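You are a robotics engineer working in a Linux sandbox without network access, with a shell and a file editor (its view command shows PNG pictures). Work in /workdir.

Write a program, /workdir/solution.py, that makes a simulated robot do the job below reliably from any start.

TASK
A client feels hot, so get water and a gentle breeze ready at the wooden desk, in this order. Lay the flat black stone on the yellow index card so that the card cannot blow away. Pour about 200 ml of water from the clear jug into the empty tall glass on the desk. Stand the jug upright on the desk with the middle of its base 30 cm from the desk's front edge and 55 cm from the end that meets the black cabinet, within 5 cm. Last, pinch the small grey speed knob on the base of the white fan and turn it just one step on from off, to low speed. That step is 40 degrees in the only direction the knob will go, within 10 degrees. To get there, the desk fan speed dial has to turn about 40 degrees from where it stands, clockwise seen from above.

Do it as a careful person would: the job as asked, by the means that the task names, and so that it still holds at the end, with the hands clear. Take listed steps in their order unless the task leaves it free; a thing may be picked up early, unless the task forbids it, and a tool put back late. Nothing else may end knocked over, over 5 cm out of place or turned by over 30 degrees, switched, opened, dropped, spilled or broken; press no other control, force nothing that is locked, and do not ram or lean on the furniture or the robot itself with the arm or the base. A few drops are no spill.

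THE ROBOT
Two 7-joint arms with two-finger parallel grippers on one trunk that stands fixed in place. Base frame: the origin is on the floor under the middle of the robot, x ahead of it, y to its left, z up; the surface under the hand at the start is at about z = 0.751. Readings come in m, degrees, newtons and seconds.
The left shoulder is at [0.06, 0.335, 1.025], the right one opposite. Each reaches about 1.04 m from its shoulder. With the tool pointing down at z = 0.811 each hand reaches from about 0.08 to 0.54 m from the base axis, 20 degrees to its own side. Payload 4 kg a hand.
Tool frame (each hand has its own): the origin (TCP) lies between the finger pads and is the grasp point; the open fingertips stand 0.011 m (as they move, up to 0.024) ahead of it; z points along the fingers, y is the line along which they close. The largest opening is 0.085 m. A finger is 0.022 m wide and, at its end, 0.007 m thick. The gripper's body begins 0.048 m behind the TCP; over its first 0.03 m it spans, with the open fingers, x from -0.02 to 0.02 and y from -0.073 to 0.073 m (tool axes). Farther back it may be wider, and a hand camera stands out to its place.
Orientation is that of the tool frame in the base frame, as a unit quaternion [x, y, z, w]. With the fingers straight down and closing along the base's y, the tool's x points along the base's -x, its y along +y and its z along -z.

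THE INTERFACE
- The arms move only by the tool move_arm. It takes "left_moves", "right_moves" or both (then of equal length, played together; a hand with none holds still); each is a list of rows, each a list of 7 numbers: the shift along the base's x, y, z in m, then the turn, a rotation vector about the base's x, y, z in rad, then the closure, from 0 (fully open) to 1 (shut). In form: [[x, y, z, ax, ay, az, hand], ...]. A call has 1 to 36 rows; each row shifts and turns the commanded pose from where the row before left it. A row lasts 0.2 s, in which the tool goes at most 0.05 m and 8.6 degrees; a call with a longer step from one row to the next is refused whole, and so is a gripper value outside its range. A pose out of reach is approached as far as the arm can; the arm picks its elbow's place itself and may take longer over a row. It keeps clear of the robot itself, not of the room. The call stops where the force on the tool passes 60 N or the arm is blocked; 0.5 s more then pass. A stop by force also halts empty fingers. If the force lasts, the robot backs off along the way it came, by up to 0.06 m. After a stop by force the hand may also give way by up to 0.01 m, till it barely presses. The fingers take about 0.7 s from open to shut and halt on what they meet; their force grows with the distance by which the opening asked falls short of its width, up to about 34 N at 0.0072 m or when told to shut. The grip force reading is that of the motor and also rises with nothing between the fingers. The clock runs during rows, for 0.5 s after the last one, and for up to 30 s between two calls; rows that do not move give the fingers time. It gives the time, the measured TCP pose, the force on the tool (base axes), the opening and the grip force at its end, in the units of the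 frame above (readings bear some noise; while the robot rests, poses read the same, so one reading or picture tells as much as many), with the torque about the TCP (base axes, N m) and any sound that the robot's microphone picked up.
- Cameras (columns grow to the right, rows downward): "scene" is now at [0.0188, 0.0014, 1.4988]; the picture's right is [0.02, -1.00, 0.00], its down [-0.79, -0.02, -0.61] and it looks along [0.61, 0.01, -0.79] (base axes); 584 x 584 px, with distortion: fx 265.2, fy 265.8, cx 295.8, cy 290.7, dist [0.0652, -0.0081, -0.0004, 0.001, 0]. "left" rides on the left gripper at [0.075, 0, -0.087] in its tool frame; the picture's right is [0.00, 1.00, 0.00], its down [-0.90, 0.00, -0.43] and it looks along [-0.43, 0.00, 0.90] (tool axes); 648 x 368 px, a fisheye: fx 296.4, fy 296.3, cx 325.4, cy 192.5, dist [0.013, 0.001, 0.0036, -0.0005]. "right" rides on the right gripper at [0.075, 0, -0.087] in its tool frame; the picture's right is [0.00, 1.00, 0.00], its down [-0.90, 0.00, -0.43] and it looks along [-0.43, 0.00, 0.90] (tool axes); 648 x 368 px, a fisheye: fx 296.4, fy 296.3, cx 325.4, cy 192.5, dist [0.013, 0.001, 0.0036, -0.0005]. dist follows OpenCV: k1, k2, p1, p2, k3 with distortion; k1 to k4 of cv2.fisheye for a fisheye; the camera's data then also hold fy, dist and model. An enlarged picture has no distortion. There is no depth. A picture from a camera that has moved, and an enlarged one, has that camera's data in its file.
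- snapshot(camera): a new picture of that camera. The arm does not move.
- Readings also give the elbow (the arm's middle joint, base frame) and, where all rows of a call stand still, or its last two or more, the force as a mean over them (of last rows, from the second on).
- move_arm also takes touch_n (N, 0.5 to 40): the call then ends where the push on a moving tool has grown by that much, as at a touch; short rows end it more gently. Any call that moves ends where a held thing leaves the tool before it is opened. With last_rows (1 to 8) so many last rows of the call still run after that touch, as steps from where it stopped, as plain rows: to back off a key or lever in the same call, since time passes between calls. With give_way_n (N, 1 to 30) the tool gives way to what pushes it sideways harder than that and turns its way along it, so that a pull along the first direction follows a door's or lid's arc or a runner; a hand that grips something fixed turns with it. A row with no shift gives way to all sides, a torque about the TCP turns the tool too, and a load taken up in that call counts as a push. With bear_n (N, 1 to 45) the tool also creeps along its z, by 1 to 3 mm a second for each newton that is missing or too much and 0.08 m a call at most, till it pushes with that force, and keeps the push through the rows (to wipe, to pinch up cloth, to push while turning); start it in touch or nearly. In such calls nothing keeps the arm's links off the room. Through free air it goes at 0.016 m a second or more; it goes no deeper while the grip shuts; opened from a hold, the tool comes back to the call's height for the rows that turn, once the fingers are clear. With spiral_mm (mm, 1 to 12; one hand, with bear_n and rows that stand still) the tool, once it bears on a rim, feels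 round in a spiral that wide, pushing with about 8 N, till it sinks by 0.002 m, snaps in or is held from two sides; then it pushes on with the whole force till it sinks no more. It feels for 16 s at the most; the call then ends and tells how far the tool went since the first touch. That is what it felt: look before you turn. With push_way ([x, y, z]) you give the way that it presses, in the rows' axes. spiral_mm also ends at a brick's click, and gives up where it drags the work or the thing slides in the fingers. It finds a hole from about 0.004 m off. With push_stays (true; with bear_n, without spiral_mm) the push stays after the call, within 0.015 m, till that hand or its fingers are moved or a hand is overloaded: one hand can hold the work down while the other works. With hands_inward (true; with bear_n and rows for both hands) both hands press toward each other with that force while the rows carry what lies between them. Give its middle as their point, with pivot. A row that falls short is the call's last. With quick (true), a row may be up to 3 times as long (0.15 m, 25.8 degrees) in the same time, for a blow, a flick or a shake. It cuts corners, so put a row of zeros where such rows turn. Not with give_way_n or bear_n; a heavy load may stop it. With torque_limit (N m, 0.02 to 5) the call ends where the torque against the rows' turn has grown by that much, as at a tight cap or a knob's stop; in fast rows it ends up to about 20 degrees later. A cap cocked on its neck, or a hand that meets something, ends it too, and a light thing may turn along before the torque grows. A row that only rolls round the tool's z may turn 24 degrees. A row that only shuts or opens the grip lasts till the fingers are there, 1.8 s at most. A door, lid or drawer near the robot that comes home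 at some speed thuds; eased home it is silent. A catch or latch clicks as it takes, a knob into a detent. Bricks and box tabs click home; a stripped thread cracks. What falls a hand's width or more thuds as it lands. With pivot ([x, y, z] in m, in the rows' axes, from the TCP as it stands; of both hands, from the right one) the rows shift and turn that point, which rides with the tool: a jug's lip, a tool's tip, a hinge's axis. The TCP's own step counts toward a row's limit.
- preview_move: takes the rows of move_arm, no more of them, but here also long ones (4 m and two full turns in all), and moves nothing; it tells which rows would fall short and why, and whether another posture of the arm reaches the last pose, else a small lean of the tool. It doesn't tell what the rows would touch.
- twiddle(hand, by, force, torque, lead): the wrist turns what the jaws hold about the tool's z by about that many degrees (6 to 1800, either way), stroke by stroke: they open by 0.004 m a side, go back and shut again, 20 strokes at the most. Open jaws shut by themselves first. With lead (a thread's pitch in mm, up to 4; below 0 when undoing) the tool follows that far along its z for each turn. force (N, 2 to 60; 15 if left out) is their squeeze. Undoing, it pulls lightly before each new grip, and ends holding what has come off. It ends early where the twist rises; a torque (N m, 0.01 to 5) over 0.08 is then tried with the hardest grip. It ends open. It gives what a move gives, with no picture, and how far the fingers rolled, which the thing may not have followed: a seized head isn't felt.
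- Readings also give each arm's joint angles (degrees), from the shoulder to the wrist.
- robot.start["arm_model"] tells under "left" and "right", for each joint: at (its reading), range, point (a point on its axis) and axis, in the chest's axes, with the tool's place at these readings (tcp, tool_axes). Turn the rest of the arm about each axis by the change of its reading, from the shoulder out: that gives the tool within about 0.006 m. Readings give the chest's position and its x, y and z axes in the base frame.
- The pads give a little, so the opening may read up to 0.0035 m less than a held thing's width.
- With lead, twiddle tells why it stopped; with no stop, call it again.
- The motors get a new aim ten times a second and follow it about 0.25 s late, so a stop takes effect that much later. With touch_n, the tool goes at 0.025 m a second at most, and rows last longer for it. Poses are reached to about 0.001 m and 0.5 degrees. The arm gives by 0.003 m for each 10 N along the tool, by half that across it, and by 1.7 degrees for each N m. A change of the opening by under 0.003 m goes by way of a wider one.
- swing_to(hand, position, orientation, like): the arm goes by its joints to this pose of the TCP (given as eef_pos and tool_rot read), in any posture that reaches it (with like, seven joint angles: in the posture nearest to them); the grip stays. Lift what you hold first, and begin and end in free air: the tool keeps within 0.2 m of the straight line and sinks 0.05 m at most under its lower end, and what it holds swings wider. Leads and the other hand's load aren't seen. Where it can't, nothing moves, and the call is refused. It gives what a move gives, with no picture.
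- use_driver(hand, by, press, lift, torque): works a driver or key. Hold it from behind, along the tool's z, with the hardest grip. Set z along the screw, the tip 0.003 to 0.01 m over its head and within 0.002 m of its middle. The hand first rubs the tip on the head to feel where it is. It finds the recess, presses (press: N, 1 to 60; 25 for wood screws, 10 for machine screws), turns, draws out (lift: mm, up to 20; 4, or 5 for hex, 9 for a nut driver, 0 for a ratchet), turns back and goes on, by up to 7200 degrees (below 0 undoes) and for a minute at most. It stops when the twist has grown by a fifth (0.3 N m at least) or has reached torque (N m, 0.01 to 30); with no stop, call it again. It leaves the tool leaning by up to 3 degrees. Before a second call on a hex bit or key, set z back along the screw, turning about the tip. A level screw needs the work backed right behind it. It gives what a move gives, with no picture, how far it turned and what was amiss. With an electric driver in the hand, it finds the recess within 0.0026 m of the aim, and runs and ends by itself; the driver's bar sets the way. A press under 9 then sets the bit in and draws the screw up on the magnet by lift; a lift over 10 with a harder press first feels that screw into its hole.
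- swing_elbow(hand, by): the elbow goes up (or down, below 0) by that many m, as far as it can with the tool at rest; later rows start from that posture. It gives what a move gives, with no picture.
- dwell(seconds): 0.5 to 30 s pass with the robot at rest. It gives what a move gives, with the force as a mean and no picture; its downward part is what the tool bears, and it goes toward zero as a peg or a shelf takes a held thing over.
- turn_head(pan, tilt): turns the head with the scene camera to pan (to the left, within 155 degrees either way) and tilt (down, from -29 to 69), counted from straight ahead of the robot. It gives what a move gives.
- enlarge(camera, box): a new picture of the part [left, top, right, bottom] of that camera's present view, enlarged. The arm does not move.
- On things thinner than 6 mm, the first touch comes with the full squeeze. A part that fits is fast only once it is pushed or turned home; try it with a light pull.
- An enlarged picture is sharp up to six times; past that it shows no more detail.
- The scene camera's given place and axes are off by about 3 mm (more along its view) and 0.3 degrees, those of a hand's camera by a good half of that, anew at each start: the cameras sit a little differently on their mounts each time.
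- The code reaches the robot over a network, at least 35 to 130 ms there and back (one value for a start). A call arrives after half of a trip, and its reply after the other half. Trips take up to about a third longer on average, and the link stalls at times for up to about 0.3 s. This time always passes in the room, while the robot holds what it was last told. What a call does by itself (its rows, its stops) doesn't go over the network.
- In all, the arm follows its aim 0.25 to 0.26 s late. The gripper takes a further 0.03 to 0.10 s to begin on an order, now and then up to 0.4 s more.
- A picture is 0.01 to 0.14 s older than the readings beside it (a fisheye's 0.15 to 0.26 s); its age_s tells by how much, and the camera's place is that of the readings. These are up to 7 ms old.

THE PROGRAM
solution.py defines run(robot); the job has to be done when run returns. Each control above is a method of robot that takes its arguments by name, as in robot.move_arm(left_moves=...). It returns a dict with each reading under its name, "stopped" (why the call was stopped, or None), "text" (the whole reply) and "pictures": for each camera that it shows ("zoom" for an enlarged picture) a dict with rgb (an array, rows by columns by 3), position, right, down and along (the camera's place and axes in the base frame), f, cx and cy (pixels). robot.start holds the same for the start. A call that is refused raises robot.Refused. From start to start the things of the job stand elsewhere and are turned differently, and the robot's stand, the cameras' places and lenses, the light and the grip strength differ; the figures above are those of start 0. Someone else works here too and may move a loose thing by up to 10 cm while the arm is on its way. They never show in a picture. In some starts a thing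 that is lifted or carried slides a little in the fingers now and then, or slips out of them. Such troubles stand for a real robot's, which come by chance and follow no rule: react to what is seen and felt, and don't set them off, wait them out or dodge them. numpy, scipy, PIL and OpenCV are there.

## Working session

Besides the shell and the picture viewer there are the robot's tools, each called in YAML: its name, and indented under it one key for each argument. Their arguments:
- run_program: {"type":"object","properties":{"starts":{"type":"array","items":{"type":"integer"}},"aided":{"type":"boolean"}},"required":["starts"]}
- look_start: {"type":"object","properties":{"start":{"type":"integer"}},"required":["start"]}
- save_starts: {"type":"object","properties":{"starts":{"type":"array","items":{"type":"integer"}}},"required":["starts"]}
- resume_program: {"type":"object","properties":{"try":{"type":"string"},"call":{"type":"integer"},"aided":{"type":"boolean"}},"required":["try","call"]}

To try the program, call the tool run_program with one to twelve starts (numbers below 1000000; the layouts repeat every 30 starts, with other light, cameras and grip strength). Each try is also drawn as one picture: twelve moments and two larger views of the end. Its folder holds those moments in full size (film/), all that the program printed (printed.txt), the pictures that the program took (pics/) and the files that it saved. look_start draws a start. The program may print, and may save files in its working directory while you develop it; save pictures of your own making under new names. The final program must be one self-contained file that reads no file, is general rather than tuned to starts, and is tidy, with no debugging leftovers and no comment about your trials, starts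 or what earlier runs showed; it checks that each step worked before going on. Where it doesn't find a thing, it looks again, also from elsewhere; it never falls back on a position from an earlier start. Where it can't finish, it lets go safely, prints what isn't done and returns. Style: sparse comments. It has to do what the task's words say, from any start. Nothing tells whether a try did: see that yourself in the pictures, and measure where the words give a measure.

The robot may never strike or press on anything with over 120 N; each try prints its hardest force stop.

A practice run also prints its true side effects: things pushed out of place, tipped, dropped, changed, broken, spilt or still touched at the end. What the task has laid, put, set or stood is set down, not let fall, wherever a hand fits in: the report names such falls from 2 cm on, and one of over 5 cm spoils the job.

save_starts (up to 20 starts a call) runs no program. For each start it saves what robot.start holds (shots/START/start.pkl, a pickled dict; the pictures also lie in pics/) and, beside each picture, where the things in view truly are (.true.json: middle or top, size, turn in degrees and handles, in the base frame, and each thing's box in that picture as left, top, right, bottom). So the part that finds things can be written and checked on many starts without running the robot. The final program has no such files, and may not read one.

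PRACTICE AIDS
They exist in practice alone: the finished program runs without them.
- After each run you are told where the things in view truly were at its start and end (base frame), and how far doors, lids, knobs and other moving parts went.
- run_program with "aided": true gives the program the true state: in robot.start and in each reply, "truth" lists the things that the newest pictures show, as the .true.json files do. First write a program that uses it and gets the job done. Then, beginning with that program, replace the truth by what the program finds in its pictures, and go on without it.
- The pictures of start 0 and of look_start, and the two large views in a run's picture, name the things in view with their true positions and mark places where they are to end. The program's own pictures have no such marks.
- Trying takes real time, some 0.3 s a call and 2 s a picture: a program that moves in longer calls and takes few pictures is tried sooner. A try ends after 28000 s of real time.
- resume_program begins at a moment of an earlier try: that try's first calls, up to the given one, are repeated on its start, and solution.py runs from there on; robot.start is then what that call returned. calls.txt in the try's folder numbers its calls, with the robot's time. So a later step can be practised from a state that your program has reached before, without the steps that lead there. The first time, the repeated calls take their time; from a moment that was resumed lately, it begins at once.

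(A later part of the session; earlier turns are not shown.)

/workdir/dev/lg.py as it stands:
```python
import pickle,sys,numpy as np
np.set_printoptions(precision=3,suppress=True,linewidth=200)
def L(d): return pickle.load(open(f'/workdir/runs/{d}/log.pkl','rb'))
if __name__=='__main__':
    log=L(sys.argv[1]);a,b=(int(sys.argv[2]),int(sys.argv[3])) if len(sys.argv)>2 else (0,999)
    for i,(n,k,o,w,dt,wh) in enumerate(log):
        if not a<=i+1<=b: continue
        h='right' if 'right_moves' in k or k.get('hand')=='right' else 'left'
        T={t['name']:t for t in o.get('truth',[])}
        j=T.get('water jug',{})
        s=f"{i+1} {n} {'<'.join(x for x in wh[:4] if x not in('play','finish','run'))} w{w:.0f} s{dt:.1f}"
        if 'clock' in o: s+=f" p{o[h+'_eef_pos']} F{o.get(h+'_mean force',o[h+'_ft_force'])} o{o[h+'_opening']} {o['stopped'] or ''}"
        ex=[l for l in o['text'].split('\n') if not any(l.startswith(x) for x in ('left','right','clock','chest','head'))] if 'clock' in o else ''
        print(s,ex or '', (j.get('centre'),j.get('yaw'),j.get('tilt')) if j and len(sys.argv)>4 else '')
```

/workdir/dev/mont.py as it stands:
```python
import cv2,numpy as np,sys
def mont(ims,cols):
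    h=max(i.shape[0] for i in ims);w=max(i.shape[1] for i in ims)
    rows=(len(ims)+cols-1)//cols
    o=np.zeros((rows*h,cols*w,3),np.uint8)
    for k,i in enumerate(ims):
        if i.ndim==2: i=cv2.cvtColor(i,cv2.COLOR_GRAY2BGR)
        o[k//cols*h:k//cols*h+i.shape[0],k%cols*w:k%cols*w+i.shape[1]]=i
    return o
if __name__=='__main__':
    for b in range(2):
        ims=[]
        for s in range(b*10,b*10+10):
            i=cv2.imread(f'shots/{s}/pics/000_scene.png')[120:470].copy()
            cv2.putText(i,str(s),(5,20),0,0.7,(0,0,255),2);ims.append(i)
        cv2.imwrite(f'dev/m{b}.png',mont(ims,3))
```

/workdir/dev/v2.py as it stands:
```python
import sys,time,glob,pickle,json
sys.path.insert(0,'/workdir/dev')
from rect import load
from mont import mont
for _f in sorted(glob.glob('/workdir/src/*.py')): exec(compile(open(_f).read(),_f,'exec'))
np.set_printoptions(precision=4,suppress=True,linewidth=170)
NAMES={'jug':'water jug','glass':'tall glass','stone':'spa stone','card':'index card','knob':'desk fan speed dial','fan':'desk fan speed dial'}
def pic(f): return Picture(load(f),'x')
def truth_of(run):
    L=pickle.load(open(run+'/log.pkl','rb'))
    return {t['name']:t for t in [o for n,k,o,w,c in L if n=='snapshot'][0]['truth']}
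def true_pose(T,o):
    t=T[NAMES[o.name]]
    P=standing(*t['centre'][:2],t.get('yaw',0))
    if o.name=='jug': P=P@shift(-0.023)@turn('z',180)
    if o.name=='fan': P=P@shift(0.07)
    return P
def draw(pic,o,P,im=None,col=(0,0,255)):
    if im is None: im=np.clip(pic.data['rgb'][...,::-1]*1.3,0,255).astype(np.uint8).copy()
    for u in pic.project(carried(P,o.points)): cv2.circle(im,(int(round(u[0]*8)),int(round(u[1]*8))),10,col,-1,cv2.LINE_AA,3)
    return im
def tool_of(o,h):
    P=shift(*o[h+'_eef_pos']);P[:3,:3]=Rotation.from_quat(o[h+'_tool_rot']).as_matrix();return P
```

```bash
cd /workdir/dev; python inhand.py 011_start48 011_start31 011_start73 011_start47 011_start64 011_start62 2>&1 | cut -c1-190
```

```text
011_start48
 115 pinch      o9.5 tool-rot [0. 0. 0.] tcp in jug [ 24.  39. 189.] lean fwd/side [-0. -1.] foot 0 F2.4 T [-0.01 -0.18 -0.14] g25.0
 116 take       o7.8 tool-rot [-2.  8. -5.] tcp in jug [ 23.  40. 190.] lean fwd/side [-6. -9.] foot -2 F-3.0 T [-0.31  0.09 -0.29] g24.8
 117 take       o8.7 tool-rot [5. 7. 7.] tcp in jug [ 24.  42. 191.] lean fwd/side [-9. -2.] foot 30 F-14.8 T [ 0.65 -0.22  0.34] g26.4
 118 holds      o8.7 tool-rot [5. 8. 7.] tcp in jug [ 22.  41. 192.] lean fwd/side [-9. -3.] foot 30 F-16.1 T [ 0.63 -0.14  0.32] g26.3
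 119 carry      o8.7 tool-rot [6. 7. 8.] tcp in jug [ 23.  43. 192.] lean fwd/side [-9. -2.] foot 29 F-14.9 T [ 0.58 -0.2   0.32] g26.1
 120 carry      o9.3 tool-rot [5. 7. 7.] tcp in jug [ 23.  42. 192.] lean fwd/side [-9. -2.] foot 29 F-15.6 T [ 0.63 -0.22  0.35] g25.8
 121 set_down   o9.1 tool-rot [6. 7. 8.] tcp in jug [ 23.  44. 191.] lean fwd/side [-9. -1.] foot -1 F-13.1 T [ 0.6  -0.12  0.31] g26.1
 122 set_down   o6.5 tool-rot [4. 6. 2.] tcp in jug [ 22.  43. 192.] lean fwd/side [-8. -0.] foot -1 F-13.5 T [ 0.49 -0.27  0.34] g26.0
 123 set_down   o6.6 tool-rot [2. 8. 1.] tcp in jug [ 23.  39. 193.] lean fwd/side [-9. -2.] foot -1 F-9.7 T [ 0.45 -0.3   0.29] g25.7
 124 set_down   o6.6 tool-rot [3. 7. 1.] tcp in jug [ 23.  41. 193.] lean fwd/side [-8. -1.] foot -1 F-5.5 T [ 0.46 -0.33  0.29] g25.8
 125 set_down   o6.6 tool-rot [2. 7. 1.] tcp in jug [ 22.  40. 193.] lean fwd/side [-8. -2.] foot -1 F0.1 T [ 0.41 -0.38  0.27] g26.0
 139 pinch      o15.1 tool-rot [0. 0. 0.] tcp in jug [-102.   -6.  131.] lean fwd/side [0. 0.] foot -0 F-0.1 T [ 0.05  0.01 -0.25] g25.7
 140 take       o15.1 tool-rot [1. 0. 1.] tcp in jug [-102.   -6.  132.] lean fwd/side [ 2. -0.] foot 0 F-9.7 T [ 0.06 -0.05  0.35] g26.1
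 141 take       o21.2 tool-rot [ 7. -3. 14.] tcp in jug [-102.   -7.  133.] lean fwd/side [27. -3.] foot 39 F-15.2 T [ 0.37 -0.09  0.85] g25.8
 142 holds      o21.2 tool-rot [ 7. -2. 14.] tcp in jug [-102.   -7.  133.] lean fwd/side [27. -3.] foot 39 F-15.3 T [ 0.31 -0.02  0.83] g25.5
 143 fill       o22.4 tool-rot [ 13. -10.  10.] tcp in jug [-105.  -14.  138.] lean fwd/side [27. -9.] foot 41 F-16.1 T [ 0.27 -0.14  0.78] g25.3
 144 fill       o22.4 tool-rot [ 13. -10.  11.] tcp in jug [-105.  -14.  138.] lean fwd/side [27. -9.] foot 47 F-15.4 T [ 0.29 -0.1   0.84] g25.7
 146 fill       o15.7 tool-rot [ 8. -8. -7.] tcp in jug [-105.  -14.  142.] lean fwd/side [45. -2.] foot 69 F-14.9 T [-0.03 -0.17  0.35] g25.5
 147 fill       o14.5 tool-rot [  8. -10.  -9.] tcp in jug [-105.  -15.  142.] lean fwd/side [51. -3.] foot 64 F-15.0 T [-0.07 -0.11  0.16] g25.9
 153 tilt_by    o14.5 tool-rot [  8. -10. -10.] tcp in jug [-105.  -15.  141.] lean fwd/side [56. -2.] foot 59 F-14.9 T [-0.1  -0.08  0.04] g25.7
 159 tilt_by    o14.5 tool-rot [  8.  -9. -10.] tcp in jug [-105.  -14.  141.] lean fwd/side [61. -0.] foot 73 F-15.5 T [-0.11 -0.1  -0.08] g25.8
 165 tilt_by    o14.5 tool-rot [  8. -11. -10.] tcp in jug [-105.  -15.  142.] lean fwd/side [65. -3.] foot 91 F-15.2 T [-0.13 -0.01 -0.15] g25.9
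 171 tilt_by    o14.5 tool-rot [  8. -10. -10.] tcp in jug [-106.  -15.  142.] lean fwd/side [70. -1.] foot 108 F-14.3 T [-0.25  0.   -0.25] g25.7
 177 tilt_by    o14.5 tool-rot [  8.  -8. -10.] tcp in jug [-105.  -14.  142.] lean fwd/side [71. -1.] foot 111 F-13.4 T [-0.24  0.04 -0.31] g25.8
 179 tilt_by    o14.5 tool-rot [  8.  -9. -10.] tcp in jug [-105.  -14.  143.] lean fwd/side [71. -1.] foot 112 F-13.8 T [-0.23 -0.01 -0.34] g25.7
 181 tilt_by    o14.5 tool-rot [  8.  -9. -10.] tcp in jug [-106.  -14.  142.] lean fwd/side [64. -1.] foot 94 F-14.3 T [-0.24 -0.05 -0.26] g25.5
 183 holds      o14.5 tool-rot [  8. -11. -10.] tcp in jug [-106.  -15.  141.] lean fwd/side [64. -1.] foot 95 F-13.7 T [-0.22 -0.03 -0.11] g25.4
 184 fill       o14.5 tool-rot [  8.  -9. -10.] tcp in jug [-105.  -14.  142.] lean fwd/side [57. -0.] foot 84 F-12.5 T [-0.16 -0.1  -0.01] g26.2
 185 fill       o14.5 tool-rot [  8.  -9. -10.] tcp in jug [-105.  -14.  143.] lean fwd/side [48. -0.] foot 77 F-13.1 T [-0.09 -0.16  0.19] g25.8
 186 fill       o18.3 tool-rot [  9. -13.   1.] tcp in jug [-105.  -14.  139.] lean fwd/side [23. -3.] foot 63 F-13.6 T [ 0.11 -0.26  0.82] g26.2
 187 holds      o18.3 tool-rot [  9. -12.   2.] tcp in jug [-105.  -14.  140.] lean fwd/side [24. -2.] foot 62 F-12.3 T [ 0.12 -0.25  0.79] g25.3
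 188 carry      o22.8 tool-rot [ 11. -16.  13.] tcp in jug [-104.  -13.  137.] lean fwd/side [10. -5.] foot 23 F-13.6 T [ 0.18 -0.18  1.12] g26.4
 189 set_down   o22.8 tool-rot [ 11. -16.  12.] tcp in jug [-103.  -13.  137.] lean fwd/side [ 9. -4.] foot -0 F-12.2 T [ 0.12 -0.21  0.96] g26.0
 190 set_down   o17.4 tool-rot [ 10. -18.  -1.] tcp in jug [-104.  -13.  139.] lean fwd/side [10. -7.] foot -2 F-3.5 T [ 0.08 -0.05  0.52] g25.4
 191 set_down   o17.4 tool-rot [ 10. -18.  -1.] tcp in jug [-105.  -13.  139.] lean fwd/side [10. -7.] foot -2 F-2.5 T [ 0.07 -0.06  0.45] g25.7
011_start31
  60 pinch      o11.7 tool-rot [0. 0. 0.] tcp in jug [-15. -43. 199.] lean fwd/side [-0. -1.] foot -1 F3.6 T [ 0.12 -0.29  0.36] g37.1
  61 take       o4.7 tool-rot [-5. 39.  6.] tcp in jug [-11. -46. 207.] lean fwd/side [-37. -12.] foot -5 F-3.3 T [-0.34 -0.38 -0.26] g34.5
  62 take       o7.7 tool-rot [-6. 19. -4.] tcp in jug [-19. -44. 209.] lean fwd/side [-17. -10.] foot 10 F-14.8 T [-0.43 -0.89 -0.37] g36.8
  63 holds      o7.7 tool-rot [-6. 19. -5.] tcp in jug [-19. -45. 209.] lean fwd/side [-17. -10.] foot 10 F-14.7 T [-0.44 -0.76 -0.36] g36.8
  64 carry      o7.7 tool-rot [-6. 19. -5.] tcp in jug [-20. -46. 209.] lean fwd/side [-17. -10.] foot 14 F-15.5 T [-0.49 -0.62 -0.37] g37.0
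  65 set_down   o7.7 tool-rot [-5. 18. -4.] tcp in jug [-19. -43. 209.] lean fwd/side [-18.  -9.] foot -3 F-10.5 T [-0.47 -0.44 -0.39] g37.2
  66 set_down   o5.9 tool-rot [-3. 19. -1.] tcp in jug [-19. -44. 209.] lean fwd/side [-17. -11.] foot -3 F-6.8 T [-0.4  -0.37 -0.32] g36.9
  67 set_down   o5.9 tool-rot [-2. 18.  0.] tcp in jug [-19. -42. 210.] lean fwd/side [-17.  -9.] foot -3 F-4.6 T [-0.44 -0.42 -0.35] g36.7
  68 set_down   o5.9 tool-rot [-3. 18. -0.] tcp in jug [-19. -45. 209.] lean fwd/side [-17. -11.] foot -3 F-0.5 T [-0.42 -0.3  -0.36] g36.8
  82 pinch      o15.7 tool-rot [0. 0. 0.] tcp in jug [-101.   16.  132.] lean fwd/side [-2. -6.] foot -2 F0.2 T [ 0.11  0.07 -0.17] g32.0
  83 take       o17.7 tool-rot [ 4. -1.  0.] tcp in jug [-100.   17.  133.] lean fwd/side [ 0. -7.] foot -0 F-10.2 T [ 0.21 -0.05  0.37] g29.3
  84 take       o23.0 tool-rot [ 6. -7. 14.] tcp in jug [-100.   18.  133.] lean fwd/side [ 24. -10.] foot 46 F-16.2 T [0.37 0.39 0.96] g26.8
  85 holds      o23.0 tool-rot [ 6. -6. 14.] tcp in jug [-100.   19.  133.] lean fwd/side [24. -9.] foot 48 F-15.3 T [0.36 0.43 0.94] g27.2
  86 fill       o23.0 tool-rot [ 6. -5. 14.] tcp in jug [-100.   19.  132.] lean fwd/side [26. -8.] foot 62 F-14.4 T [0.32 0.42 0.83] g27.1
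  87 fill       o23.0 tool-rot [ 7. -5. 14.] tcp in jug [-100.   19.  132.] lean fwd/side [25. -8.] foot 62 F-15.0 T [0.33 0.38 0.89] g27.1
  89 fill       o17.3 tool-rot [ 9. -2.  2.] tcp in jug [-100.   18.  132.] lean fwd/side [50.  3.] foot 79 F-15.8 T [0.18 0.12 0.3 ] g28.5
  90 fill       o17.3 tool-rot [ 9. -4.  1.] tcp in jug [-100.   18.  133.] lean fwd/side [58.  4.] foot 88 F-16.4 T [0.14 0.1  0.24] g29.6
  93 tilt_by    o16.6 tool-rot [10. -1.  0.] tcp in jug [-99.  19. 132.] lean fwd/side [60.  4.] foot 87 F-15.1 T [ 0.16  0.12 -0.02] g29.3
  99 tilt_by    o16.6 tool-rot [12. -2. -0.] tcp in jug [-100.   19.  132.] lean fwd/side [65. -0.] foot 103 F-15.4 T [ 0.19  0.2  -0.18] g29.6
 105 tilt_by    o16.6 tool-rot [11. -2. -1.] tcp in jug [-99.  18. 133.] lean fwd/side [69.  1.] foot 117 F-13.5 T [ 0.16  0.18 -0.23] g29.6
 111 tilt_by    o16.6 tool-rot [12. -2. -1.] tcp in jug [-99.  19. 133.] lean fwd/side [71.  2.] foot 124 F-14.3 T [ 0.14  0.12 -0.24] g29.0
 120 holds      o16.6 tool-rot [11. -1. -1.] tcp in jug [-99.  19. 132.] lean fwd/side [64.  1.] foot 109 F-12.7 T [ 0.2   0.16 -0.12] g29.8
 121 fill       o16.6 tool-rot [11. -2. -1.] tcp in jug [-99.  18. 133.] lean fwd/side [58.  0.] foot 98 F-13.1 T [0.21 0.1  0.08] g29.7
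 122 fill       o16.6 tool-rot [11. -3. -0.] tcp in jug [-100.   19.  133.] lean fwd/side [49. -1.] foot 92 F-13.4 T [0.22 0.12 0.29] g29.4
 123 fill       o19.5 tool-rot [10. -7.  7.] tcp in jug [-99.  19. 133.] lean fwd/side [20. -5.] foot 76 F-13.0 T [0.23 0.18 0.9 ] g28.5
 124 holds      o19.5 tool-rot [10. -7.  7.] tcp in jug [-100.   19.  134.] lean fwd/side [20. -5.] foot 75 F-12.9 T [0.26 0.15 0.88] g28.4
 125 carry      o23.4 tool-rot [  7. -12.  16.] tcp in jug [-100.   21.  136.] lean fwd/side [ 3. -7.] foot 37 F-13.3 T [0.13 0.24 1.21] g26.6
 126 set_down   o23.4 tool-rot [  5. -13.  16.] tcp in jug [-100.   21.  136.] lean fwd/side [ 2. -8.] foot -1 F-13.1 T [0.08 0.27 1.23] g26.9
 127 set_down   o16.5 tool-rot [-2. -6.  8.] tcp in jug [-103.   23.  133.] lean fwd/side [ 5. -3.] foot -1 F-8.9 T [0.2  0.41 0.68] g29.7
 128 set_down   o16.2 tool-rot [-3. -6.  7.] tcp in jug [-104.   22.  132.] lean fwd/side [ 5. -4.] foot -0 F-6.3 T [0.13 0.3  0.66] g30.5
 129 set_down   o15.2 tool-rot [-3. -6.  7.] tcp in jug [-103.   22.  132.] lean fwd/side [ 4. -3.] foot -0 F-5.0 T [0.03 0.34 0.57] g29.8
 130 set_down   o14.6 tool-rot [-4. -5.  6.] tcp in jug [-104.   22.  132.] lean fwd/side [ 3. -3.] foot -1 F-6.1 T [0.09 0.35 0.56] g30.5
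 131 set_down   o14.1 tool-rot [-5. -4.  6.] tcp in jug [-104.   22.  131.] lean fwd/side [ 2. -1.] foot 0 F-6.1 T [0.1  0.23 0.59] g30.1
 132 set_down   o14.2 tool-rot [-5. -3.  5.] tcp in jug [-104.   22.  131.] lean fwd/side [ 2. -1.] foot 0 F-6.0 T [-0.01  0.31  0.52] g29.9
 133 set_down   o14.2 tool-rot [-5. -4.  5.] tcp in jug [-104.   22.  132.] lean fwd/side [ 1. -1.] foot -1 F-3.3 T [0.01 0.33 0.41] g30.6
 134 set_down   o14.2 tool-rot [-5. -4.  5.] tcp in jug [-104.   22.  131.] lean fwd/side [ 1. -1.] foot 1 F-0.7 T [-0.06  0.21  0.22] g30.6
 148 pinch      o9.9 tool-rot [0. 0. 0.] tcp in jug [  7.  44. 185.] lean fwd/side [ 1. -1.] foot -0 F2.1 T [ 0.11 -0.19  0.27] g36.4
 149 take       o9.3 tool-rot [-0. -0. -0.] tcp in jug [  8.  43. 184.] lean fwd/side [0. 1.] foot 3 F-13.5 T [-0.48 -0.09 -0.28] g36.6
 150 take       o5.5 tool-rot [-10.  -3.   8.] tcp in jug [  9.  47. 225.] lean fwd/side [-3. -1.] foot -1 F-3.6 T [-0.15 -0.13 -0.15] g36.0
 151 holds      o5.5 tool-rot [-12.  -2.   6.] tcp in jug [  9.  53. 222.] lean fwd/side [-3.  1.] foot -1 F-4.1 T [-0.2  -0.04 -0.19] g36.0
 152 holds      o5.5 tool-rot [-11.  -3.   7.] tcp in jug [ 10.  51. 223.] lean fwd/side [-3.  0.] foot -1 F-5.2 T [-0.2  -0.06 -0.16] g35.6
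 153 clear      o5.3 tool-rot [-10.  -2.   7.] tcp in jug [  9.  50. 224.] lean fwd/side [-2. -0.] foot -0 F-0.6 T [-0.12  0.09 -0.18] g35.3
 166 pinch      o9.5 tool-rot [0. 0. 0.] tcp in jug [  8.  44. 186.] lean fwd/side [ 0. -0.] foot -0 F2.2 T [ 0.05 -0.08  0.07] g37.3
 167 take       o9.6 tool-rot [ 0. -0. -0.] tcp in jug [  9.  43. 186.] lean fwd/side [-0.  1.] foot 1 F-13.6 T [-0.48 -0.07 -0.3 ] g37.0
 168 take       o9.6 tool-rot [ 0. -0. -1.] tcp in jug [ 10.  43. 186.] lean fwd/side [ 1. -5.] foot 43 F-11.8 T [-0.51 -0.13 -0.29] g37.3
 169 holds      o9.6 tool-rot [-1.  0. -1.] tcp in jug [  9.  44. 186.] lean fwd/side [ 2. -5.] foot 43 F-13.0 T [-0.62 -0.14 -0.38] g36.8
 170 carry      o9.6 tool-rot [-1.  1. -1.] tcp in jug [  8.  44. 187.] lean fwd/side [ 2. -5.] foot 42 F-13.8 T [-0.7  -0.06 -0.35] g37.5
 171 set_down   o7.6 tool-rot [-1.  1.  0.] tcp in jug [  9.  43. 192.] lean fwd/side [ 1. -5.] foot -1 F-12.8 T [-0.63 -0.1  -0.33] g36.1
 172 set_down   o7.6 tool-rot [-2.  1.  0.] tcp in jug [  9.  44. 191.] lean fwd/side [1. 1.] foot -0 F-8.4 T [ 0.01 -0.33  0.1 ] g36.7
 173 set_down   o7.6 tool-rot [-2.  1.  1.] tcp in jug [  9.  44. 191.] lean fwd/side [1. 1.] foot -0 F-4.4 T [ 0.09 -0.37  0.16] g36.8
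 174 set_down   o7.6 tool-rot [-2.  1.  1.] tcp in jug [ 10.  44. 191.] lean fwd/side [1. 1.] foot -0 F1.2 T [ 0.12 -0.48  0.18] g36.4
011_start73
  69 pinch      o9.9 tool-rot [0. 0. 0.] tcp in jug [ 11.  44. 199.] lean fwd/side [-1. -1.] foot 0 F4.4 T [-0.04 -0.27 -0.25] g20.7
  70 take       o9.9 tool-rot [-0.  0. -0.] tcp in jug [ 10.  43. 199.] lean fwd/side [-0. -1.] foot 0 F1.6 T [-0.07 -0.35 -0.25] g20.6
  71 take       o10.3 tool-rot [11.  7.  5.] tcp in jug [ 12.  46. 203.] lean fwd/side [-9.  4.] foot 17 F-14.5 T [ 0.36 -0.1   0.38] g21.0
  72 holds      o10.3 tool-rot [11.  6.  6.] tcp in jug [ 12.  47. 203.] lean fwd/side [-8.  5.] foot 18 F-15.9 T [ 0.42 -0.15  0.39] g21.1
  73 carry      o10.9 tool-rot [11.  6.  6.] tcp in jug [ 12.  46. 203.] lean fwd/side [-9.  5.] foot 20 F-14.2 T [ 0.35 -0.35  0.31] g20.9
  74 carry      o10.9 tool-rot [12.  6.  6.] tcp in jug [ 11.  48. 204.] lean fwd/side [-8.  6.] foot 18 F-16.1 T [ 0.36 -0.16  0.34] g20.1
  75 set_down   o10.9 tool-rot [11.  7.  6.] tcp in jug [ 13.  46. 203.] lean fwd/side [-9.  5.] foot -1 F-13.3 T [ 0.35 -0.13  0.29] g21.2
  76 set_down   o8.9 tool-rot [8. 6. 0.] tcp in jug [ 13.  44. 204.] lean fwd/side [-8.  4.] foot -1 F-11.3 T [ 0.23 -0.33  0.22] g20.6
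  77 set_down   o8.9 tool-rot [8. 6. 0.] tcp in jug [ 13.  44. 204.] lean fwd/side [-8.  4.] foot -1 F-6.5 T [ 0.21 -0.37  0.3 ] g21.1
  78 set_down   o8.9 tool-rot [8. 6. 0.] tcp in jug [ 13.  44. 204.] lean fwd/side [-8.  4.] foot -1 F-2.1 T [ 0.21 -0.34  0.26] g21.0
  91 pinch      o10.8 tool-rot [0. 0. 0.] tcp in jug [ -8. -43. 186.] lean fwd/side [-0. -0.] foot -0 F1.4 T [-0.03 -0.17  0.16] g20.7
  92 take       o9.9 tool-rot [2. 0. 2.] tcp in jug [ -8. -38. 189.] lean fwd/side [-1.  2.] foot -1 F-12.1 T [-0.12 -0.16 -0.15] g20.3
  93 take       o9.3 tool-rot [-9.  9. -1.] tcp in jug [ -7. -46. 192.] lean fwd/side [-8. -6.] foot 24 F-14.8 T [-0.47 -0.12 -0.24] g20.5
  94 holds      o9.6 tool-rot [-10.  10.  -1.] tcp in jug [ -5. -47. 191.] lean fwd/side [-9. -6.] foot 27 F-14.9 T [-0.49 -0.14 -0.23] g21.0
  95 carry      o9.6 tool-rot [-11.  10.  -2.] tcp in jug [ -6. -47. 193.] lean fwd/side [-8. -7.] foot 25 F-15.4 T [-0.48 -0.18 -0.25] g20.3
  96 set_down   o9.1 tool-rot [-11.  10.  -2.] tcp in jug [ -6. -48. 193.] lean fwd/side [-9. -7.] foot -2 F-11.7 T [-0.51 -0.16 -0.25] g20.9
  97 set_down   o7.2 tool-rot [-9. 10.  4.] tcp in jug [ -6. -46. 194.] lean fwd/side [-8. -7.] foot -2 F-8.9 T [-0.14 -0.43 -0.13] g20.8
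  98 set_down   o7.2 tool-rot [-7.  9.  4.] tcp in jug [ -6. -45. 194.] lean fwd/side [-8. -6.] foot -1 F-7.0 T [-0.23 -0.27 -0.1 ] g20.6
  99 set_down   o7.2 tool-rot [-7.  9.  4.] tcp in jug [ -6. -45. 194.] lean fwd/side [-8. -5.] foot -1 F-1.7 T [-0.2  -0.34 -0.12] g20.7
 113 pinch      o15.5 tool-rot [0. 0. 0.] tcp in jug [-102.   -1.  131.] lean fwd/side [0. 0.] foot -0 F0.2 T [-0.18  0.02 -0.2 ] g21.0
 114 take       o15.3 tool-rot [1. 1. 0.] tcp in jug [-101.   -1.  130.] lean fwd/side [2. 1.] foot -1 F-10.3 T [0.18 0.09 0.06] g20.7
< truncated lines 111-162 >
...146 holds      o14.9 tool-rot [ 3. -5. -2.] tcp in jug [-102.   -1.  131.] lean fwd/side [64. -1.] foot 102 F-13.3 T [ 0.    0.   -0.09] g30.4
 147 fill       o14.9 tool-rot [ 3. -4. -2.] tcp in jug [-102.   -1.  131.] lean fwd/side [58. -1.] foot 92 F-12.6 T [-0.1  -0.02  0.05] g30.9
 148 fill       o14.9 tool-rot [ 3. -2. -2.] tcp in jug [-102.   -1.  132.] lean fwd/side [49.  0.] foot 85 F-13.2 T [ 0.08 -0.02  0.27] g30.4
 149 fill       o17.1 tool-rot [ 5. -7.  5.] tcp in jug [-101.   -1.  132.] lean fwd/side [21. -3.] foot 71 F-14.2 T [ 0.21 -0.03  0.85] g30.5
 150 holds      o17.1 tool-rot [ 5. -7.  5.] tcp in jug [-102.   -1.  131.] lean fwd/side [21. -3.] foot 71 F-12.7 T [ 0.25 -0.02  0.91] g31.0
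 151 carry      o20.8 tool-rot [ 7. -9. 14.] tcp in jug [-101.   -1.  131.] lean fwd/side [ 5. -4.] foot 35 F-13.1 T [ 0.28 -0.04  1.16] g30.4
 152 set_down   o20.5 tool-rot [ 7. -8. 14.] tcp in jug [-101.   -1.  131.] lean fwd/side [ 4. -3.] foot -0 F-13.1 T [0.31 0.02 1.12] g30.8
 153 set_down   o15.7 tool-rot [ 5. -8.  3.] tcp in jug [-102.   -1.  129.] lean fwd/side [ 5. -5.] foot -0 F-8.0 T [-0.    0.05  0.46] g30.9
 154 set_down   o15.7 tool-rot [ 4. -6.  4.] tcp in jug [-102.   -1.  129.] lean fwd/side [ 5. -2.] foot -1 F-4.9 T [-0.01  0.12  0.46] g30.2
 155 set_down   o15.7 tool-rot [ 5. -8.  2.] tcp in jug [-102.   -1.  129.] lean fwd/side [ 4. -4.] foot -0 F-2.9 T [-0.06  0.11  0.45] g30.8
 169 pinch      o8.4 tool-rot [0. 0. 0.] tcp in jug [ 27. -35. 184.] lean fwd/side [-1.  2.] foot -1 F2.4 T [-0.2   0.   -0.02] g30.7
 170 take       o8.3 tool-rot [-1. -1. -0.] tcp in jug [ 28. -34. 184.] lean fwd/side [-3.  1.] foot 2 F-13.0 T [ 0.5  -0.1   0.28] g31.0
 171 take       o8.3 tool-rot [1. 1. 1.] tcp in jug [ 27. -37. 184.] lean fwd/side [2. 5.] foot 45 F-12.8 T [ 0.66 -0.07  0.37] g30.6
 172 holds      o8.3 tool-rot [1. 0. 0.] tcp in jug [ 27. -37. 184.] lean fwd/side [2. 5.] foot 45 F-13.2 T [ 0.68 -0.09  0.34] g31.0
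 173 carry      o8.3 tool-rot [ 1. -0. -0.] tcp in jug [ 27. -36. 184.] lean fwd/side [1. 6.] foot 46 F-12.1 T [ 0.68 -0.3   0.47] g30.6
 174 set_down   o8.3 tool-rot [1. 0. 0.] tcp in jug [ 27. -36. 185.] lean fwd/side [2. 6.] foot -1 F-8.9 T [0.47 0.12 0.3 ] g30.9
 175 set_down   o8.0 tool-rot [1. 0. 0.] tcp in jug [ 27. -37. 184.] lean fwd/side [-1.  1.] foot 1 F-7.5 T [0.15 0.25 0.07] g30.1
 176 set_down   o8.0 tool-rot [ 1. -0. -0.] tcp in jug [ 27. -36. 184.] lean fwd/side [-1.  2.] foot 0 F-2.7 T [-0.05  0.14  0.09] g31.3
 189 pinch      o9.9 tool-rot [0. 0. 0.] tcp in jug [-11.  42. 183.] lean fwd/side [ 2. -1.] foot 0 F1.5 T [ 0.11 -0.17  0.25] g30.7
 190 take       o8.7 tool-rot [-2.  2.  1.] tcp in jug [-11.  43. 183.] lean fwd/side [4. 1.] foot 1 F-12.4 T [-0.44 -0.19 -0.22] g30.5
 191 take       o8.7 tool-rot [-2.  2.  1.] tcp in jug [-12.  42. 185.] lean fwd/side [ 3. -6.] foot 43 F-13.0 T [-0.58 -0.21 -0.32] g30.3
 192 holds      o8.7 tool-rot [-2.  2.  1.] tcp in jug [-12.  42. 184.] lean fwd/side [ 3. -6.] foot 43 F-13.1 T [-0.59 -0.2  -0.3 ] g30.7
 193 carry      o8.7 tool-rot [-2.  2.  2.] tcp in jug [-11.  43. 184.] lean fwd/side [ 2. -7.] foot 45 F-13.8 T [-0.61 -0.2  -0.29] g30.8
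 194 set_down   o8.7 tool-rot [-2.  2.  1.] tcp in jug [-11.  43. 183.] lean fwd/side [ 2. -7.] foot -0 F-11.0 T [-0.5  -0.1  -0.26] g30.6
 195 set_down   o8.7 tool-rot [-2.  2.  2.] tcp in jug [-12.  44. 184.] lean fwd/side [ 4. -1.] foot -0 F-5.2 T [ 0.13 -0.49  0.24] g30.8
 196 set_down   o8.7 tool-rot [-3.  2.  2.] tcp in jug [-12.  43. 183.] lean fwd/side [ 4. -1.] foot -0 F-1.1 T [ 0.24 -0.65  0.27] g30.4
011_start64
  62 pinch      o11.8 tool-rot [0. 0. 0.] tcp in jug [ -9.  43. 197.] lean fwd/side [ 0. -0.] foot -0 F3.6 T [ 0.06 -0.49  0.3 ] g42.0
  63 take       o5.2 tool-rot [-2. 30.  2.] tcp in jug [ -5.  46. 200.] lean fwd/side [31. -5.] foot -3 F-3.0 T [-0.06  0.32  0.17] g41.7
  64 take       o5.2 tool-rot [-4. 29. -1.] tcp in jug [ -5.  49. 199.] lean fwd/side [28. -6.] foot 33 F-13.8 T [-0.62 -0.96 -0.43] g41.9
  65 holds      o5.9 tool-rot [-2. 29. -0.] tcp in jug [ -5.  45. 200.] lean fwd/side [28. -9.] foot 36 F-14.9 T [-0.59 -1.08 -0.47] g41.6
  66 carry      o5.9 tool-rot [-2. 28.  1.] tcp in jug [ -5.  45. 200.] lean fwd/side [27. -9.] foot 37 F-15.0 T [-0.56 -1.06 -0.47] g42.1
  67 set_down   o5.9 tool-rot [-3. 28. -0.] tcp in jug [ -6.  47. 199.] lean fwd/side [28. -7.] foot -3 F-15.0 T [-0.59 -0.92 -0.44] g42.0
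  68 set_down   o5.1 tool-rot [-1. 27.  2.] tcp in jug [ -4.  43. 201.] lean fwd/side [27. -7.] foot -2 F-8.3 T [ 0.18 -0.75  0.05] g41.4
  69 set_down   o5.1 tool-rot [-2. 27.  2.] tcp in jug [ -4.  45. 200.] lean fwd/side [27. -6.] foot -2 F-2.3 T [ 0.27 -0.65  0.09] g41.3
  82 pinch      o7.5 tool-rot [0. 0. 0.] tcp in jug [ 27. -37. 185.] lean fwd/side [0. 0.] foot -0 F0.2 T [-0.05 -0.03 -0.06] g42.9
  83 take       o7.5 tool-rot [-2. -2. -1.] tcp in jug [ 27. -33. 186.] lean fwd/side [-1.  1.] foot -0 F-14.1 T [ 0.63 -0.1   0.35] g43.2
  84 take       o7.5 tool-rot [ 0. -0.  0.] tcp in jug [ 27. -36. 184.] lean fwd/side [2. 4.] foot 44 F-15.8 T [ 0.79 -0.13  0.44] g43.2
  85 holds      o7.5 tool-rot [ 0. -0.  0.] tcp in jug [ 27. -37. 185.] lean fwd/side [2. 5.] foot 44 F-14.8 T [ 0.78 -0.1   0.46] g42.5
  86 carry      o7.5 tool-rot [0. 0. 0.] tcp in jug [ 27. -37. 185.] lean fwd/side [3. 4.] foot 42 F-15.2 T [ 0.78 -0.12  0.46] g42.3
  87 set_down   o7.5 tool-rot [1. 0. 1.] tcp in jug [ 27. -37. 185.] lean fwd/side [3. 4.] foot -1 F-11.7 T [ 0.7  -0.    0.37] g43.1
  88 set_down   o7.5 tool-rot [0. 0. 1.] tcp in jug [ 27. -36. 185.] lean fwd/side [-0.  0.] foot -0 F-11.3 T [0.41 0.01 0.25] g43.1
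  89 set_down   o7.5 tool-rot [0. 0. 0.] tcp in jug [ 26. -36. 185.] lean fwd/side [-0. -0.] foot -0 F-4.8 T [ 0.41 -0.05  0.22] g42.9
  90 set_down   o7.5 tool-rot [0. 0. 0.] tcp in jug [ 27. -37. 185.] lean fwd/side [-0. -0.] foot -0 F2.1 T [ 0.43 -0.01  0.22] g43.3
 104 pinch      o14.8 tool-rot [0. 0. 0.] tcp in jug [-102.   -1.  130.] lean fwd/side [-0. -0.] foot -0 F0.3 T [-0.08  0.04 -0.33] g43.1
 105 take       o14.8 tool-rot [ 1. -1.  1.] tcp in jug [-102.   -2.  130.] lean fwd/side [ 2. -1.] foot 0 F-8.9 T [0.07 0.03 0.15] g42.8
 106 take       o16.9 tool-rot [ 3. -0.  8.] tcp in jug [-101.   -2.  130.] lean fwd/side [20. -1.] foot 122 F-15.4 T [0.39 0.   1.  ] g42.7
 107 holds      o16.9 tool-rot [ 3. -0.  8.] tcp in jug [-101.   -2.  130.] lean fwd/side [20. -1.] foot 122 F-15.2 T [ 0.34 -0.04  1.01] g42.7
 108 fill       o16.9 tool-rot [4. 0. 8.] tcp in jug [-102.   -2.  129.] lean fwd/side [22. -1.] foot 119 F-15.4 T [ 0.4  -0.04  0.98] g42.4
 110 fill       o15.0 tool-rot [4. 0. 1.] tcp in jug [-102.   -2.  129.] lean fwd/side [51.  2.] foot 118 F-15.7 T [ 0.03 -0.08  0.27] g42.7
 111 fill       o15.0 tool-rot [ 4. -1.  1.] tcp in jug [-102.   -3.  129.] lean fwd/side [59.  1.] foot 120 F-16.2 T [ 0.02 -0.05  0.13] g43.1
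 117 tilt_by    o15.0 tool-rot [ 4. -1.  1.] tcp in jug [-102.   -2.  129.] lean fwd/side [64. -2.] foot 119 F-15.7 T [-0.03 -0.01 -0.03] g43.2
 123 tilt_by    o15.0 tool-rot [ 4. -1.  1.] tcp in jug [-101.   -3.  129.] lean fwd/side [69. -2.] foot 120 F-14.5 T [-0.04  0.02 -0.14] g42.8
 129 tilt_by    o15.0 tool-rot [ 4. -0.  1.] tcp in jug [-102.   -3.  129.] lean fwd/side [71. -1.] foot 123 F-13.4 T [-0.06  0.02 -0.18] g42.6
 131 tilt_by    o15.0 tool-rot [ 4. -1.  0.] tcp in jug [-102.   -2.  129.] lean fwd/side [71. -1.] foot 123 F-14.0 T [-0.06 -0.01 -0.18] g43.3
 133 tilt_by    o15.0 tool-rot [ 4. -0.  0.] tcp in jug [-101.   -2.  130.] lean fwd/side [71. -1.] foot 123 F-12.8 T [-0.05  0.03 -0.15] g43.3
 135 tilt_by    o15.0 tool-rot [ 4. -2.  1.] tcp in jug [-102.   -2.  128.] lean fwd/side [72. -2.] foot 122 F-13.7 T [-0.03  0.   -0.11] g42.8
 137 tilt_by    o15.0 tool-rot [ 4. -0.  1.] tcp in jug [-102.   -2.  129.] lean fwd/side [64. -1.] foot 125 F-12.8 T [-0.01 -0.01 -0.  ] g42.4
 139 holds      o15.0 tool-rot [ 4. -1.  0.] tcp in jug [-102.   -2.  129.] lean fwd/side [64. -2.] foot 125 F-13.7 T [-0.01 -0.   -0.01] g43.0
 140 fill       o15.0 tool-rot [4. 0. 0.] tcp in jug [-102.   -2.  129.] lean fwd/side [57. -1.] foot 122 F-13.8 T [ 0.04 -0.02  0.11] g42.7
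 141 fill       o15.0 tool-rot [4. 1. 1.] tcp in jug [-102.   -2.  129.] lean fwd/side [49.  0.] foot 122 F-13.8 T [ 0.1  -0.01  0.31] g43.0
 142 fill       o15.2 tool-rot [ 4. -2.  3.] tcp in jug [-102.   -3.  128.] lean fwd/side [14. -2.] foot 142 F-13.4 T [ 0.37 -0.11  0.99] g42.3
 143 holds      o15.2 tool-rot [ 4. -2.  3.] tcp in jug [-102.   -3.  128.] lean fwd/side [14. -2.] foot 142 F-13.4 T [ 0.35 -0.09  0.97] g42.5
 144 carry      o17.0 tool-rot [ 4. -3. 10.] tcp in jug [-101.   -2.  128.] lean fwd/side [-4. -1.] foot 123 F-14.3 T [ 0.39 -0.04  1.27] g43.2
 145 set_down   o17.6 tool-rot [ 4. -2. 10.] tcp in jug [-101.   -2.  128.] lean fwd/side [-4. -1.] foot -0 F-9.8 T [0.35 0.04 1.19] g41.9
 146 set_down   o15.0 tool-rot [ 0. -1.  4.] tcp in jug [-101.   -2.  127.] lean fwd/side [ 0. -0.] foot -0 F-4.0 T [-0.12  0.1   0.06] g42.4
 147 set_down   o15.0 tool-rot [ 0. -1.  4.] tcp in jug [-101.   -2.  127.] lean fwd/side [ 0. -0.] foot -0 F0.5 T [-0.18 -0.12  0.01] g43.0
011_start62
  49 pinch      o11.5 tool-rot [0. 0. 0.] tcp in jug [-27. -35. 185.] lean fwd/side [-1. -1.] foot -1 F1.6 T [ 0.11 -0.22  0.2 ] g31.0
  50 take       o6.0 tool-rot [ 0. 15.  6.] tcp in jug [-29. -34. 184.] lean fwd/side [-14.  -8.] foot -2 F-6.1 T [0.13 0.1  0.2 ] g31.0
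  51 take       o6.0 tool-rot [-0. 14.  4.] tcp in jug [-29. -33. 185.] lean fwd/side [-15.  -5.] foot 36 F-15.4 T [-0.66 -0.45 -0.36] g31.6
  52 holds      o6.0 tool-rot [-2. 15.  4.] tcp in jug [-29. -35. 184.] lean fwd/side [-16.  -6.] foot 40 F-14.8 T [-0.71 -0.45 -0.39] g31.6
  53 carry      o6.0 tool-rot [-0. 14.  4.] tcp in jug [-29. -33. 185.] lean fwd/side [-15.  -5.] foot 41 F-14.2 T [-0.71 -0.39 -0.34] g32.2
  54 set_down   o6.0 tool-rot [-2. 15.  2.] tcp in jug [-29. -36. 184.] lean fwd/side [-15.  -7.] foot -2 F-11.1 T [-0.59 -0.43 -0.3 ] g31.9
  55 set_down   o5.8 tool-rot [-2. 15.  4.] tcp in jug [-30. -36. 184.] lean fwd/side [-13. -10.] foot -3 F-7.5 T [ 0.07 -0.51  0.01] g31.3
  56 set_down   o5.8 tool-rot [-1. 15.  4.] tcp in jug [-31. -36. 185.] lean fwd/side [-13.  -9.] foot -3 F-2.5 T [ 0.19 -0.38  0.07] g31.3
  69 pinch      o11.1 tool-rot [0. 0. 0.] tcp in jug [ -8. -44. 184.] lean fwd/side [-1. -1.] foot 0 F2.2 T [ 0.05 -0.18  0.15] g31.0
  70 take       o10.4 tool-rot [-0.  0. -0.] tcp in jug [ -9. -43. 186.] lean fwd/side [-1. -2.] foot -1 F-11.3 T [ 0.02 -0.24 -0.04] g31.3
  71 take       o7.6 tool-rot [-3.  4.  6.] tcp in jug [ -8. -43. 189.] lean fwd/side [-6.  4.] foot 38 F-14.5 T [-0.67 -0.08 -0.41] g31.5
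  72 holds      o7.6 tool-rot [-4.  5.  5.] tcp in jug [ -8. -45. 188.] lean fwd/side [-7.  3.] foot 39 F-14.5 T [-0.69 -0.04 -0.42] g31.9
  73 carry      o7.6 tool-rot [-4.  5.  5.] tcp in jug [ -8. -45. 188.] lean fwd/side [-7.  3.] foot 40 F-15.4 T [-0.69 -0.12 -0.39] g32.2
  74 set_down   o7.6 tool-rot [-5.  5.  5.] tcp in jug [ -7. -46. 187.] lean fwd/side [-7.  2.] foot -1 F-10.1 T [-0.62 -0.16 -0.37] g31.8
  75 set_down   o7.3 tool-rot [-3.  5.  6.] tcp in jug [ -7. -43. 188.] lean fwd/side [-6.  0.] foot -1 F-7.8 T [ 0.07 -0.26  0.09] g31.6
  76 set_down   o7.3 tool-rot [-3.  4.  6.] tcp in jug [ -8. -44. 188.] lean fwd/side [-5.  0.] foot -1 F-2.9 T [ 0.12 -0.35  0.11] g31.4
  90 pinch      o14.8 tool-rot [0. 0. 0.] tcp in jug [-102.    1.  130.] lean fwd/side [ 0. -0.] foot -0 F-1.1 T [ 0.    0.06 -0.32] g31.8
  91 take       o14.8 tool-rot [1. 0. 0.] tcp in jug [-102.    0.  130.] lean fwd/side [2. 0.] foot 0 F-11.3 T [ 0.22 -0.03  0.68] g31.8
  92 take       o19.0 tool-rot [ 4. -1. 10.] tcp in jug [-101.    1.  131.] lean fwd/side [23. -1.] foot 48 F-16.1 T [0.36 0.01 0.91] g31.5
  93 holds      o19.0 tool-rot [ 4. -1. 10.] tcp in jug [-101.    0.  131.] lean fwd/side [23. -1.] foot 47 F-15.2 T [0.29 0.03 0.93] g31.6
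  94 fill       o19.3 tool-rot [ 4. -2. 11.] tcp in jug [-101.    0.  131.] lean fwd/side [24. -2.] foot 60 F-14.8 T [0.31 0.13 0.85] g32.0
  95 fill       o19.3 tool-rot [ 5. -2. 11.] tcp in jug [-101.    0.  131.] lean fwd/side [24. -2.] foot 62 F-15.0 T [0.23 0.03 0.81] g31.5
  97 fill       o15.0 tool-rot [ 4. -3. -1.] tcp in jug [-102.    0.  131.] lean fwd/side [49. -0.] foot 80 F-16.1 T [ 0.07 -0.01  0.37] g31.4
  98 fill       o15.0 tool-rot [ 3. -1. -1.] tcp in jug [-103.    0.  131.] lean fwd/side [57.  1.] foot 86 F-15.0 T [ 0.   -0.04  0.1 ] g31.5
 101 tilt_by    o15.0 tool-rot [ 4. -3. -1.] tcp in jug [-102.    0.  131.] lean fwd/side [60. -2.] foot 75 F-14.2 T [0.12 0.02 0.01] g31.8
 107 tilt_by    o15.0 tool-rot [ 4. -4. -2.] tcp in jug [-102.   -0.  131.] lean fwd/side [64. -0.] foot 89 F-14.9 T [-0.01  0.04 -0.04] g32.0
 113 tilt_by    o15.0 tool-rot [ 4. -4. -2.] tcp in jug [-102.   -0.  131.] lean fwd/side [69. -0.] foot 107 F-14.7 T [-0.05 -0.   -0.17] g31.7
 119 tilt_by    o15.0 tool-rot [ 4. -5. -2.] tcp in jug [-102.   -0.  131.] lean fwd/side [71.  1.] foot 112 F-14.1 T [-0.08 -0.   -0.18] g32.6
 121 tilt_by    o15.0 tool-rot [ 4. -2. -2.] tcp in jug [-103.    0.  131.] lean fwd/side [72.  1.] foot 114 F-13.4 T [-0.04 -0.04 -0.19] g32.0
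 123 tilt_by    o15.0 tool-rot [ 3. -2. -2.] tcp in jug [-102.    0.  131.] lean fwd/side [72.  1.] foot 115 F-13.1 T [-0.09  0.01 -0.17] g32.2
 125 tilt_by    o15.0 tool-rot [ 3. -3. -2.] tcp in jug [-103.    0.  131.] lean fwd/side [64.  1.] foot 97 F-13.6 T [-0.08 -0.01 -0.02] g31.6
 127 holds      o15.0 tool-rot [ 4. -3. -2.] tcp in jug [-102.    0.  132.] lean fwd/side [64.  1.] foot 97 F-13.8 T [-0.05 -0.01 -0.07] g32.2
 128 fill       o15.0 tool-rot [ 3. -2. -2.] tcp in jug [-102.   -0.  131.] lean fwd/side [58.  1.] foot 87 F-13.1 T [ 0.   -0.04  0.13] g32.1
 129 fill       o15.0 tool-rot [ 3. -2. -2.] tcp in jug [-102.    0.  131.] lean fwd/side [49.  1.] foot 79 F-13.9 T [ 0.07 -0.03  0.32] g31.7
 130 fill       o16.3 tool-rot [ 5. -5.  3.] tcp in jug [-102.   -0.  132.] lean fwd/side [18. -2.] foot 70 F-12.2 T [ 0.3  -0.05  0.91] g32.0
 131 holds      o16.3 tool-rot [ 5. -3.  4.] tcp in jug [-102.    0.  132.] lean fwd/side [18. -0.] foot 70 F-12.9 T [ 0.32 -0.04  0.9 ] g31.7
 132 carry      o20.1 tool-rot [ 7. -5. 12.] tcp in jug [-102.    0.  132.] lean fwd/side [ 1. -3.] foot 37 F-12.8 T [ 0.36 -0.    1.18] g31.4
 133 set_down   o19.5 tool-rot [ 7. -6. 11.] tcp in jug [-101.   -0.  132.] lean fwd/side [ 0. -3.] foot -0 F-11.4 T [0.34 0.1  1.1 ] g31.9
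 134 set_down   o15.1 tool-rot [ 3. -4.  1.] tcp in jug [-102.   -0.  130.] lean fwd/side [ 2. -2.] foot 0 F-7.4 T [-0.01  0.11  0.38] g31.8
 135 set_down   o14.7 tool-rot [ 3. -4.  1.] tcp in jug [-102.   -0.  130.] lean fwd/side [ 2. -2.] foot -1 F-4.2 T [-0.01  0.1   0.34] g32.1
 136 set_down   o14.7 tool-rot [ 3. -5.  0.] tcp in jug [-102.   -0.  130.] lean fwd/side [ 1. -3.] foot -0 F-2.5 T [0.01 0.11 0.34] g31.3
```

```bash
cd /workdir/dev; python lg.py 011_start48 186 200 1 | cut -c1-300; cat v2.py
```

```text
186 move_arm go<fill<pour w10 s5.8 p[0.6532, -0.0824, 1.0074] F[-0.4, -0.6, -13.6] o0.0183   ([0.612, -0.129, 0.943], 37.0, 24)
187 move_arm open<holds<pour w1 s0.8 p[0.6532, -0.0824, 1.0073] F[-0.38, -0.08, -13.21] o0.0183   ([0.612, -0.129, 0.942], 37.0, 24)
188 move_arm go<carry<pour w7 s5.0 p[0.6026, 0.1178, 0.9392] F[-0.5, -0.7, -13.6] o0.0228   ([0.549, 0.066, 0.892], 36.0, 11)
189 move_arm go<set_down<pour w5 s2.9 p[0.6036, 0.1183, 0.9133] F[-0.8, 0.2, -12.2] o0.0228 stopped in row 11 (left hand): the force on the tool changed by as much as was asked; the commanded pose now lies on the row's line, as far along as the tool got ["stopped in row 11 (left hand): the force on 
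190 move_arm go<set_down<pour w5 s2.6 p[0.6039, 0.1178, 0.9171] F[3.0, 2.9, -3.5] o0.0174   ([0.551, 0.065, 0.868], 38.0, 12)
191 move_arm go<set_down<pour w2 s1.3 p[0.604, 0.118, 0.917] F[2.9, 3.1, -2.5] o0.0174   ([0.551, 0.065, 0.868], 38.0, 12)
192 move_arm open<let_go<set_down w3 s2.1 p[0.6064, 0.1191, 0.9188] F[1.89, 1.3, -2.98] o0.0387   ([0.555, 0.078, 0.861], 34.0, 4)
193 move_arm go<let_go<set_down w5 s2.4 p[0.5519, 0.1982, 0.9257] F[0.3, -1.6, -9.1] o0.0385   ([0.527, 0.136, 0.861], 66.0, 4)
194 move_arm go<set_down<pour w5 s3.2 p[0.5525, 0.2006, 1.0247] F[-1.1, -1.0, -13.0] o0.0399   ([0.529, 0.159, 0.95], 62.0, 21)
195 move_arm go<park<clear w2 s1.3 p[0.5519, 0.2032, 1.0783] F[0.6, -0.1, -13.8] o0.0399   ([0.528, 0.162, 1.003], 62.0, 21)
196 move_arm go<swing<park w15 s2.5 p[0.4758, 0.2875, 1.1223] F[-0.5, -0.3, 0.0] o0.0387 stopped in row 9 (left hand): the held thing left the tool; the commanded pose is now the measured one ['heard: thud', 'stopped in row 9 (left hand): the held thing left the tool; the commanded pose is now the m
197 move_arm go<park<clear w23 s1.0 p[0.4761, 0.2875, 1.1199] F[-0.41, -0.24, 0.24] o0.0387   ([0.651, 0.346, 0.798], 71.0, 94)
198 swing_to swing<park<clear w77 s14.8 p[0.2993, 0.49, 1.2104] F[0.1, 0.2, -0.9] o0.0387   ([0.651, 0.346, 0.798], 71.0, 94)
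import sys,time,glob,pickle,json
sys.path.insert(0,'/workdir/dev')
from rect import load
from mont import mont
for _f in sorted(glob.glob('/workdir/src/*.py')): exec(compile(open(_f).read(),_f,'exec'))
np.set_printoptions(precision=4,suppress=True,linewidth=170)
NAMES={'jug':'water jug','glass':'tall glass','stone':'spa stone','card':'index card','knob':'desk fan speed dial','fan':'desk fan speed dial'}
def pic(f): return Picture(load(f),'x')
def truth_of(run):
    L=pickle.load(open(run+'/log.pkl','rb'))
    return {t['name']:t for t in [o for n,k,o,w,c in L if n=='snapshot'][0]['truth']}
def true_pose(T,o):
    t=T[NAMES[o.name]]
    P=standing(*t['centre'][:2],t.get('yaw',0))
    if o.name=='jug': P=P@shift(-0.023)@turn('z',180)
    if o.name=='fan': P=P@shift(0.07)
    return P
def draw(pic,o,P,im=None,col=(0,0,255)):
    if im is None: im=np.clip(pic.data['rgb'][...,::-1]*1.3,0,255).astype(np.uint8).copy()
    for u in pic.project(carried(P,o.points)): cv2.circle(im,(int(round(u[0]*8)),int(round(u[1]*8))),10,col,-1,cv2.LINE_AA,3)
    return im
def tool_of(o,h):
    P=shift(*o[h+'_eef_pos']);P[:3,:3]=Rotation.from_quat(o[h+'_tool_rot']).as_matrix();return P
```

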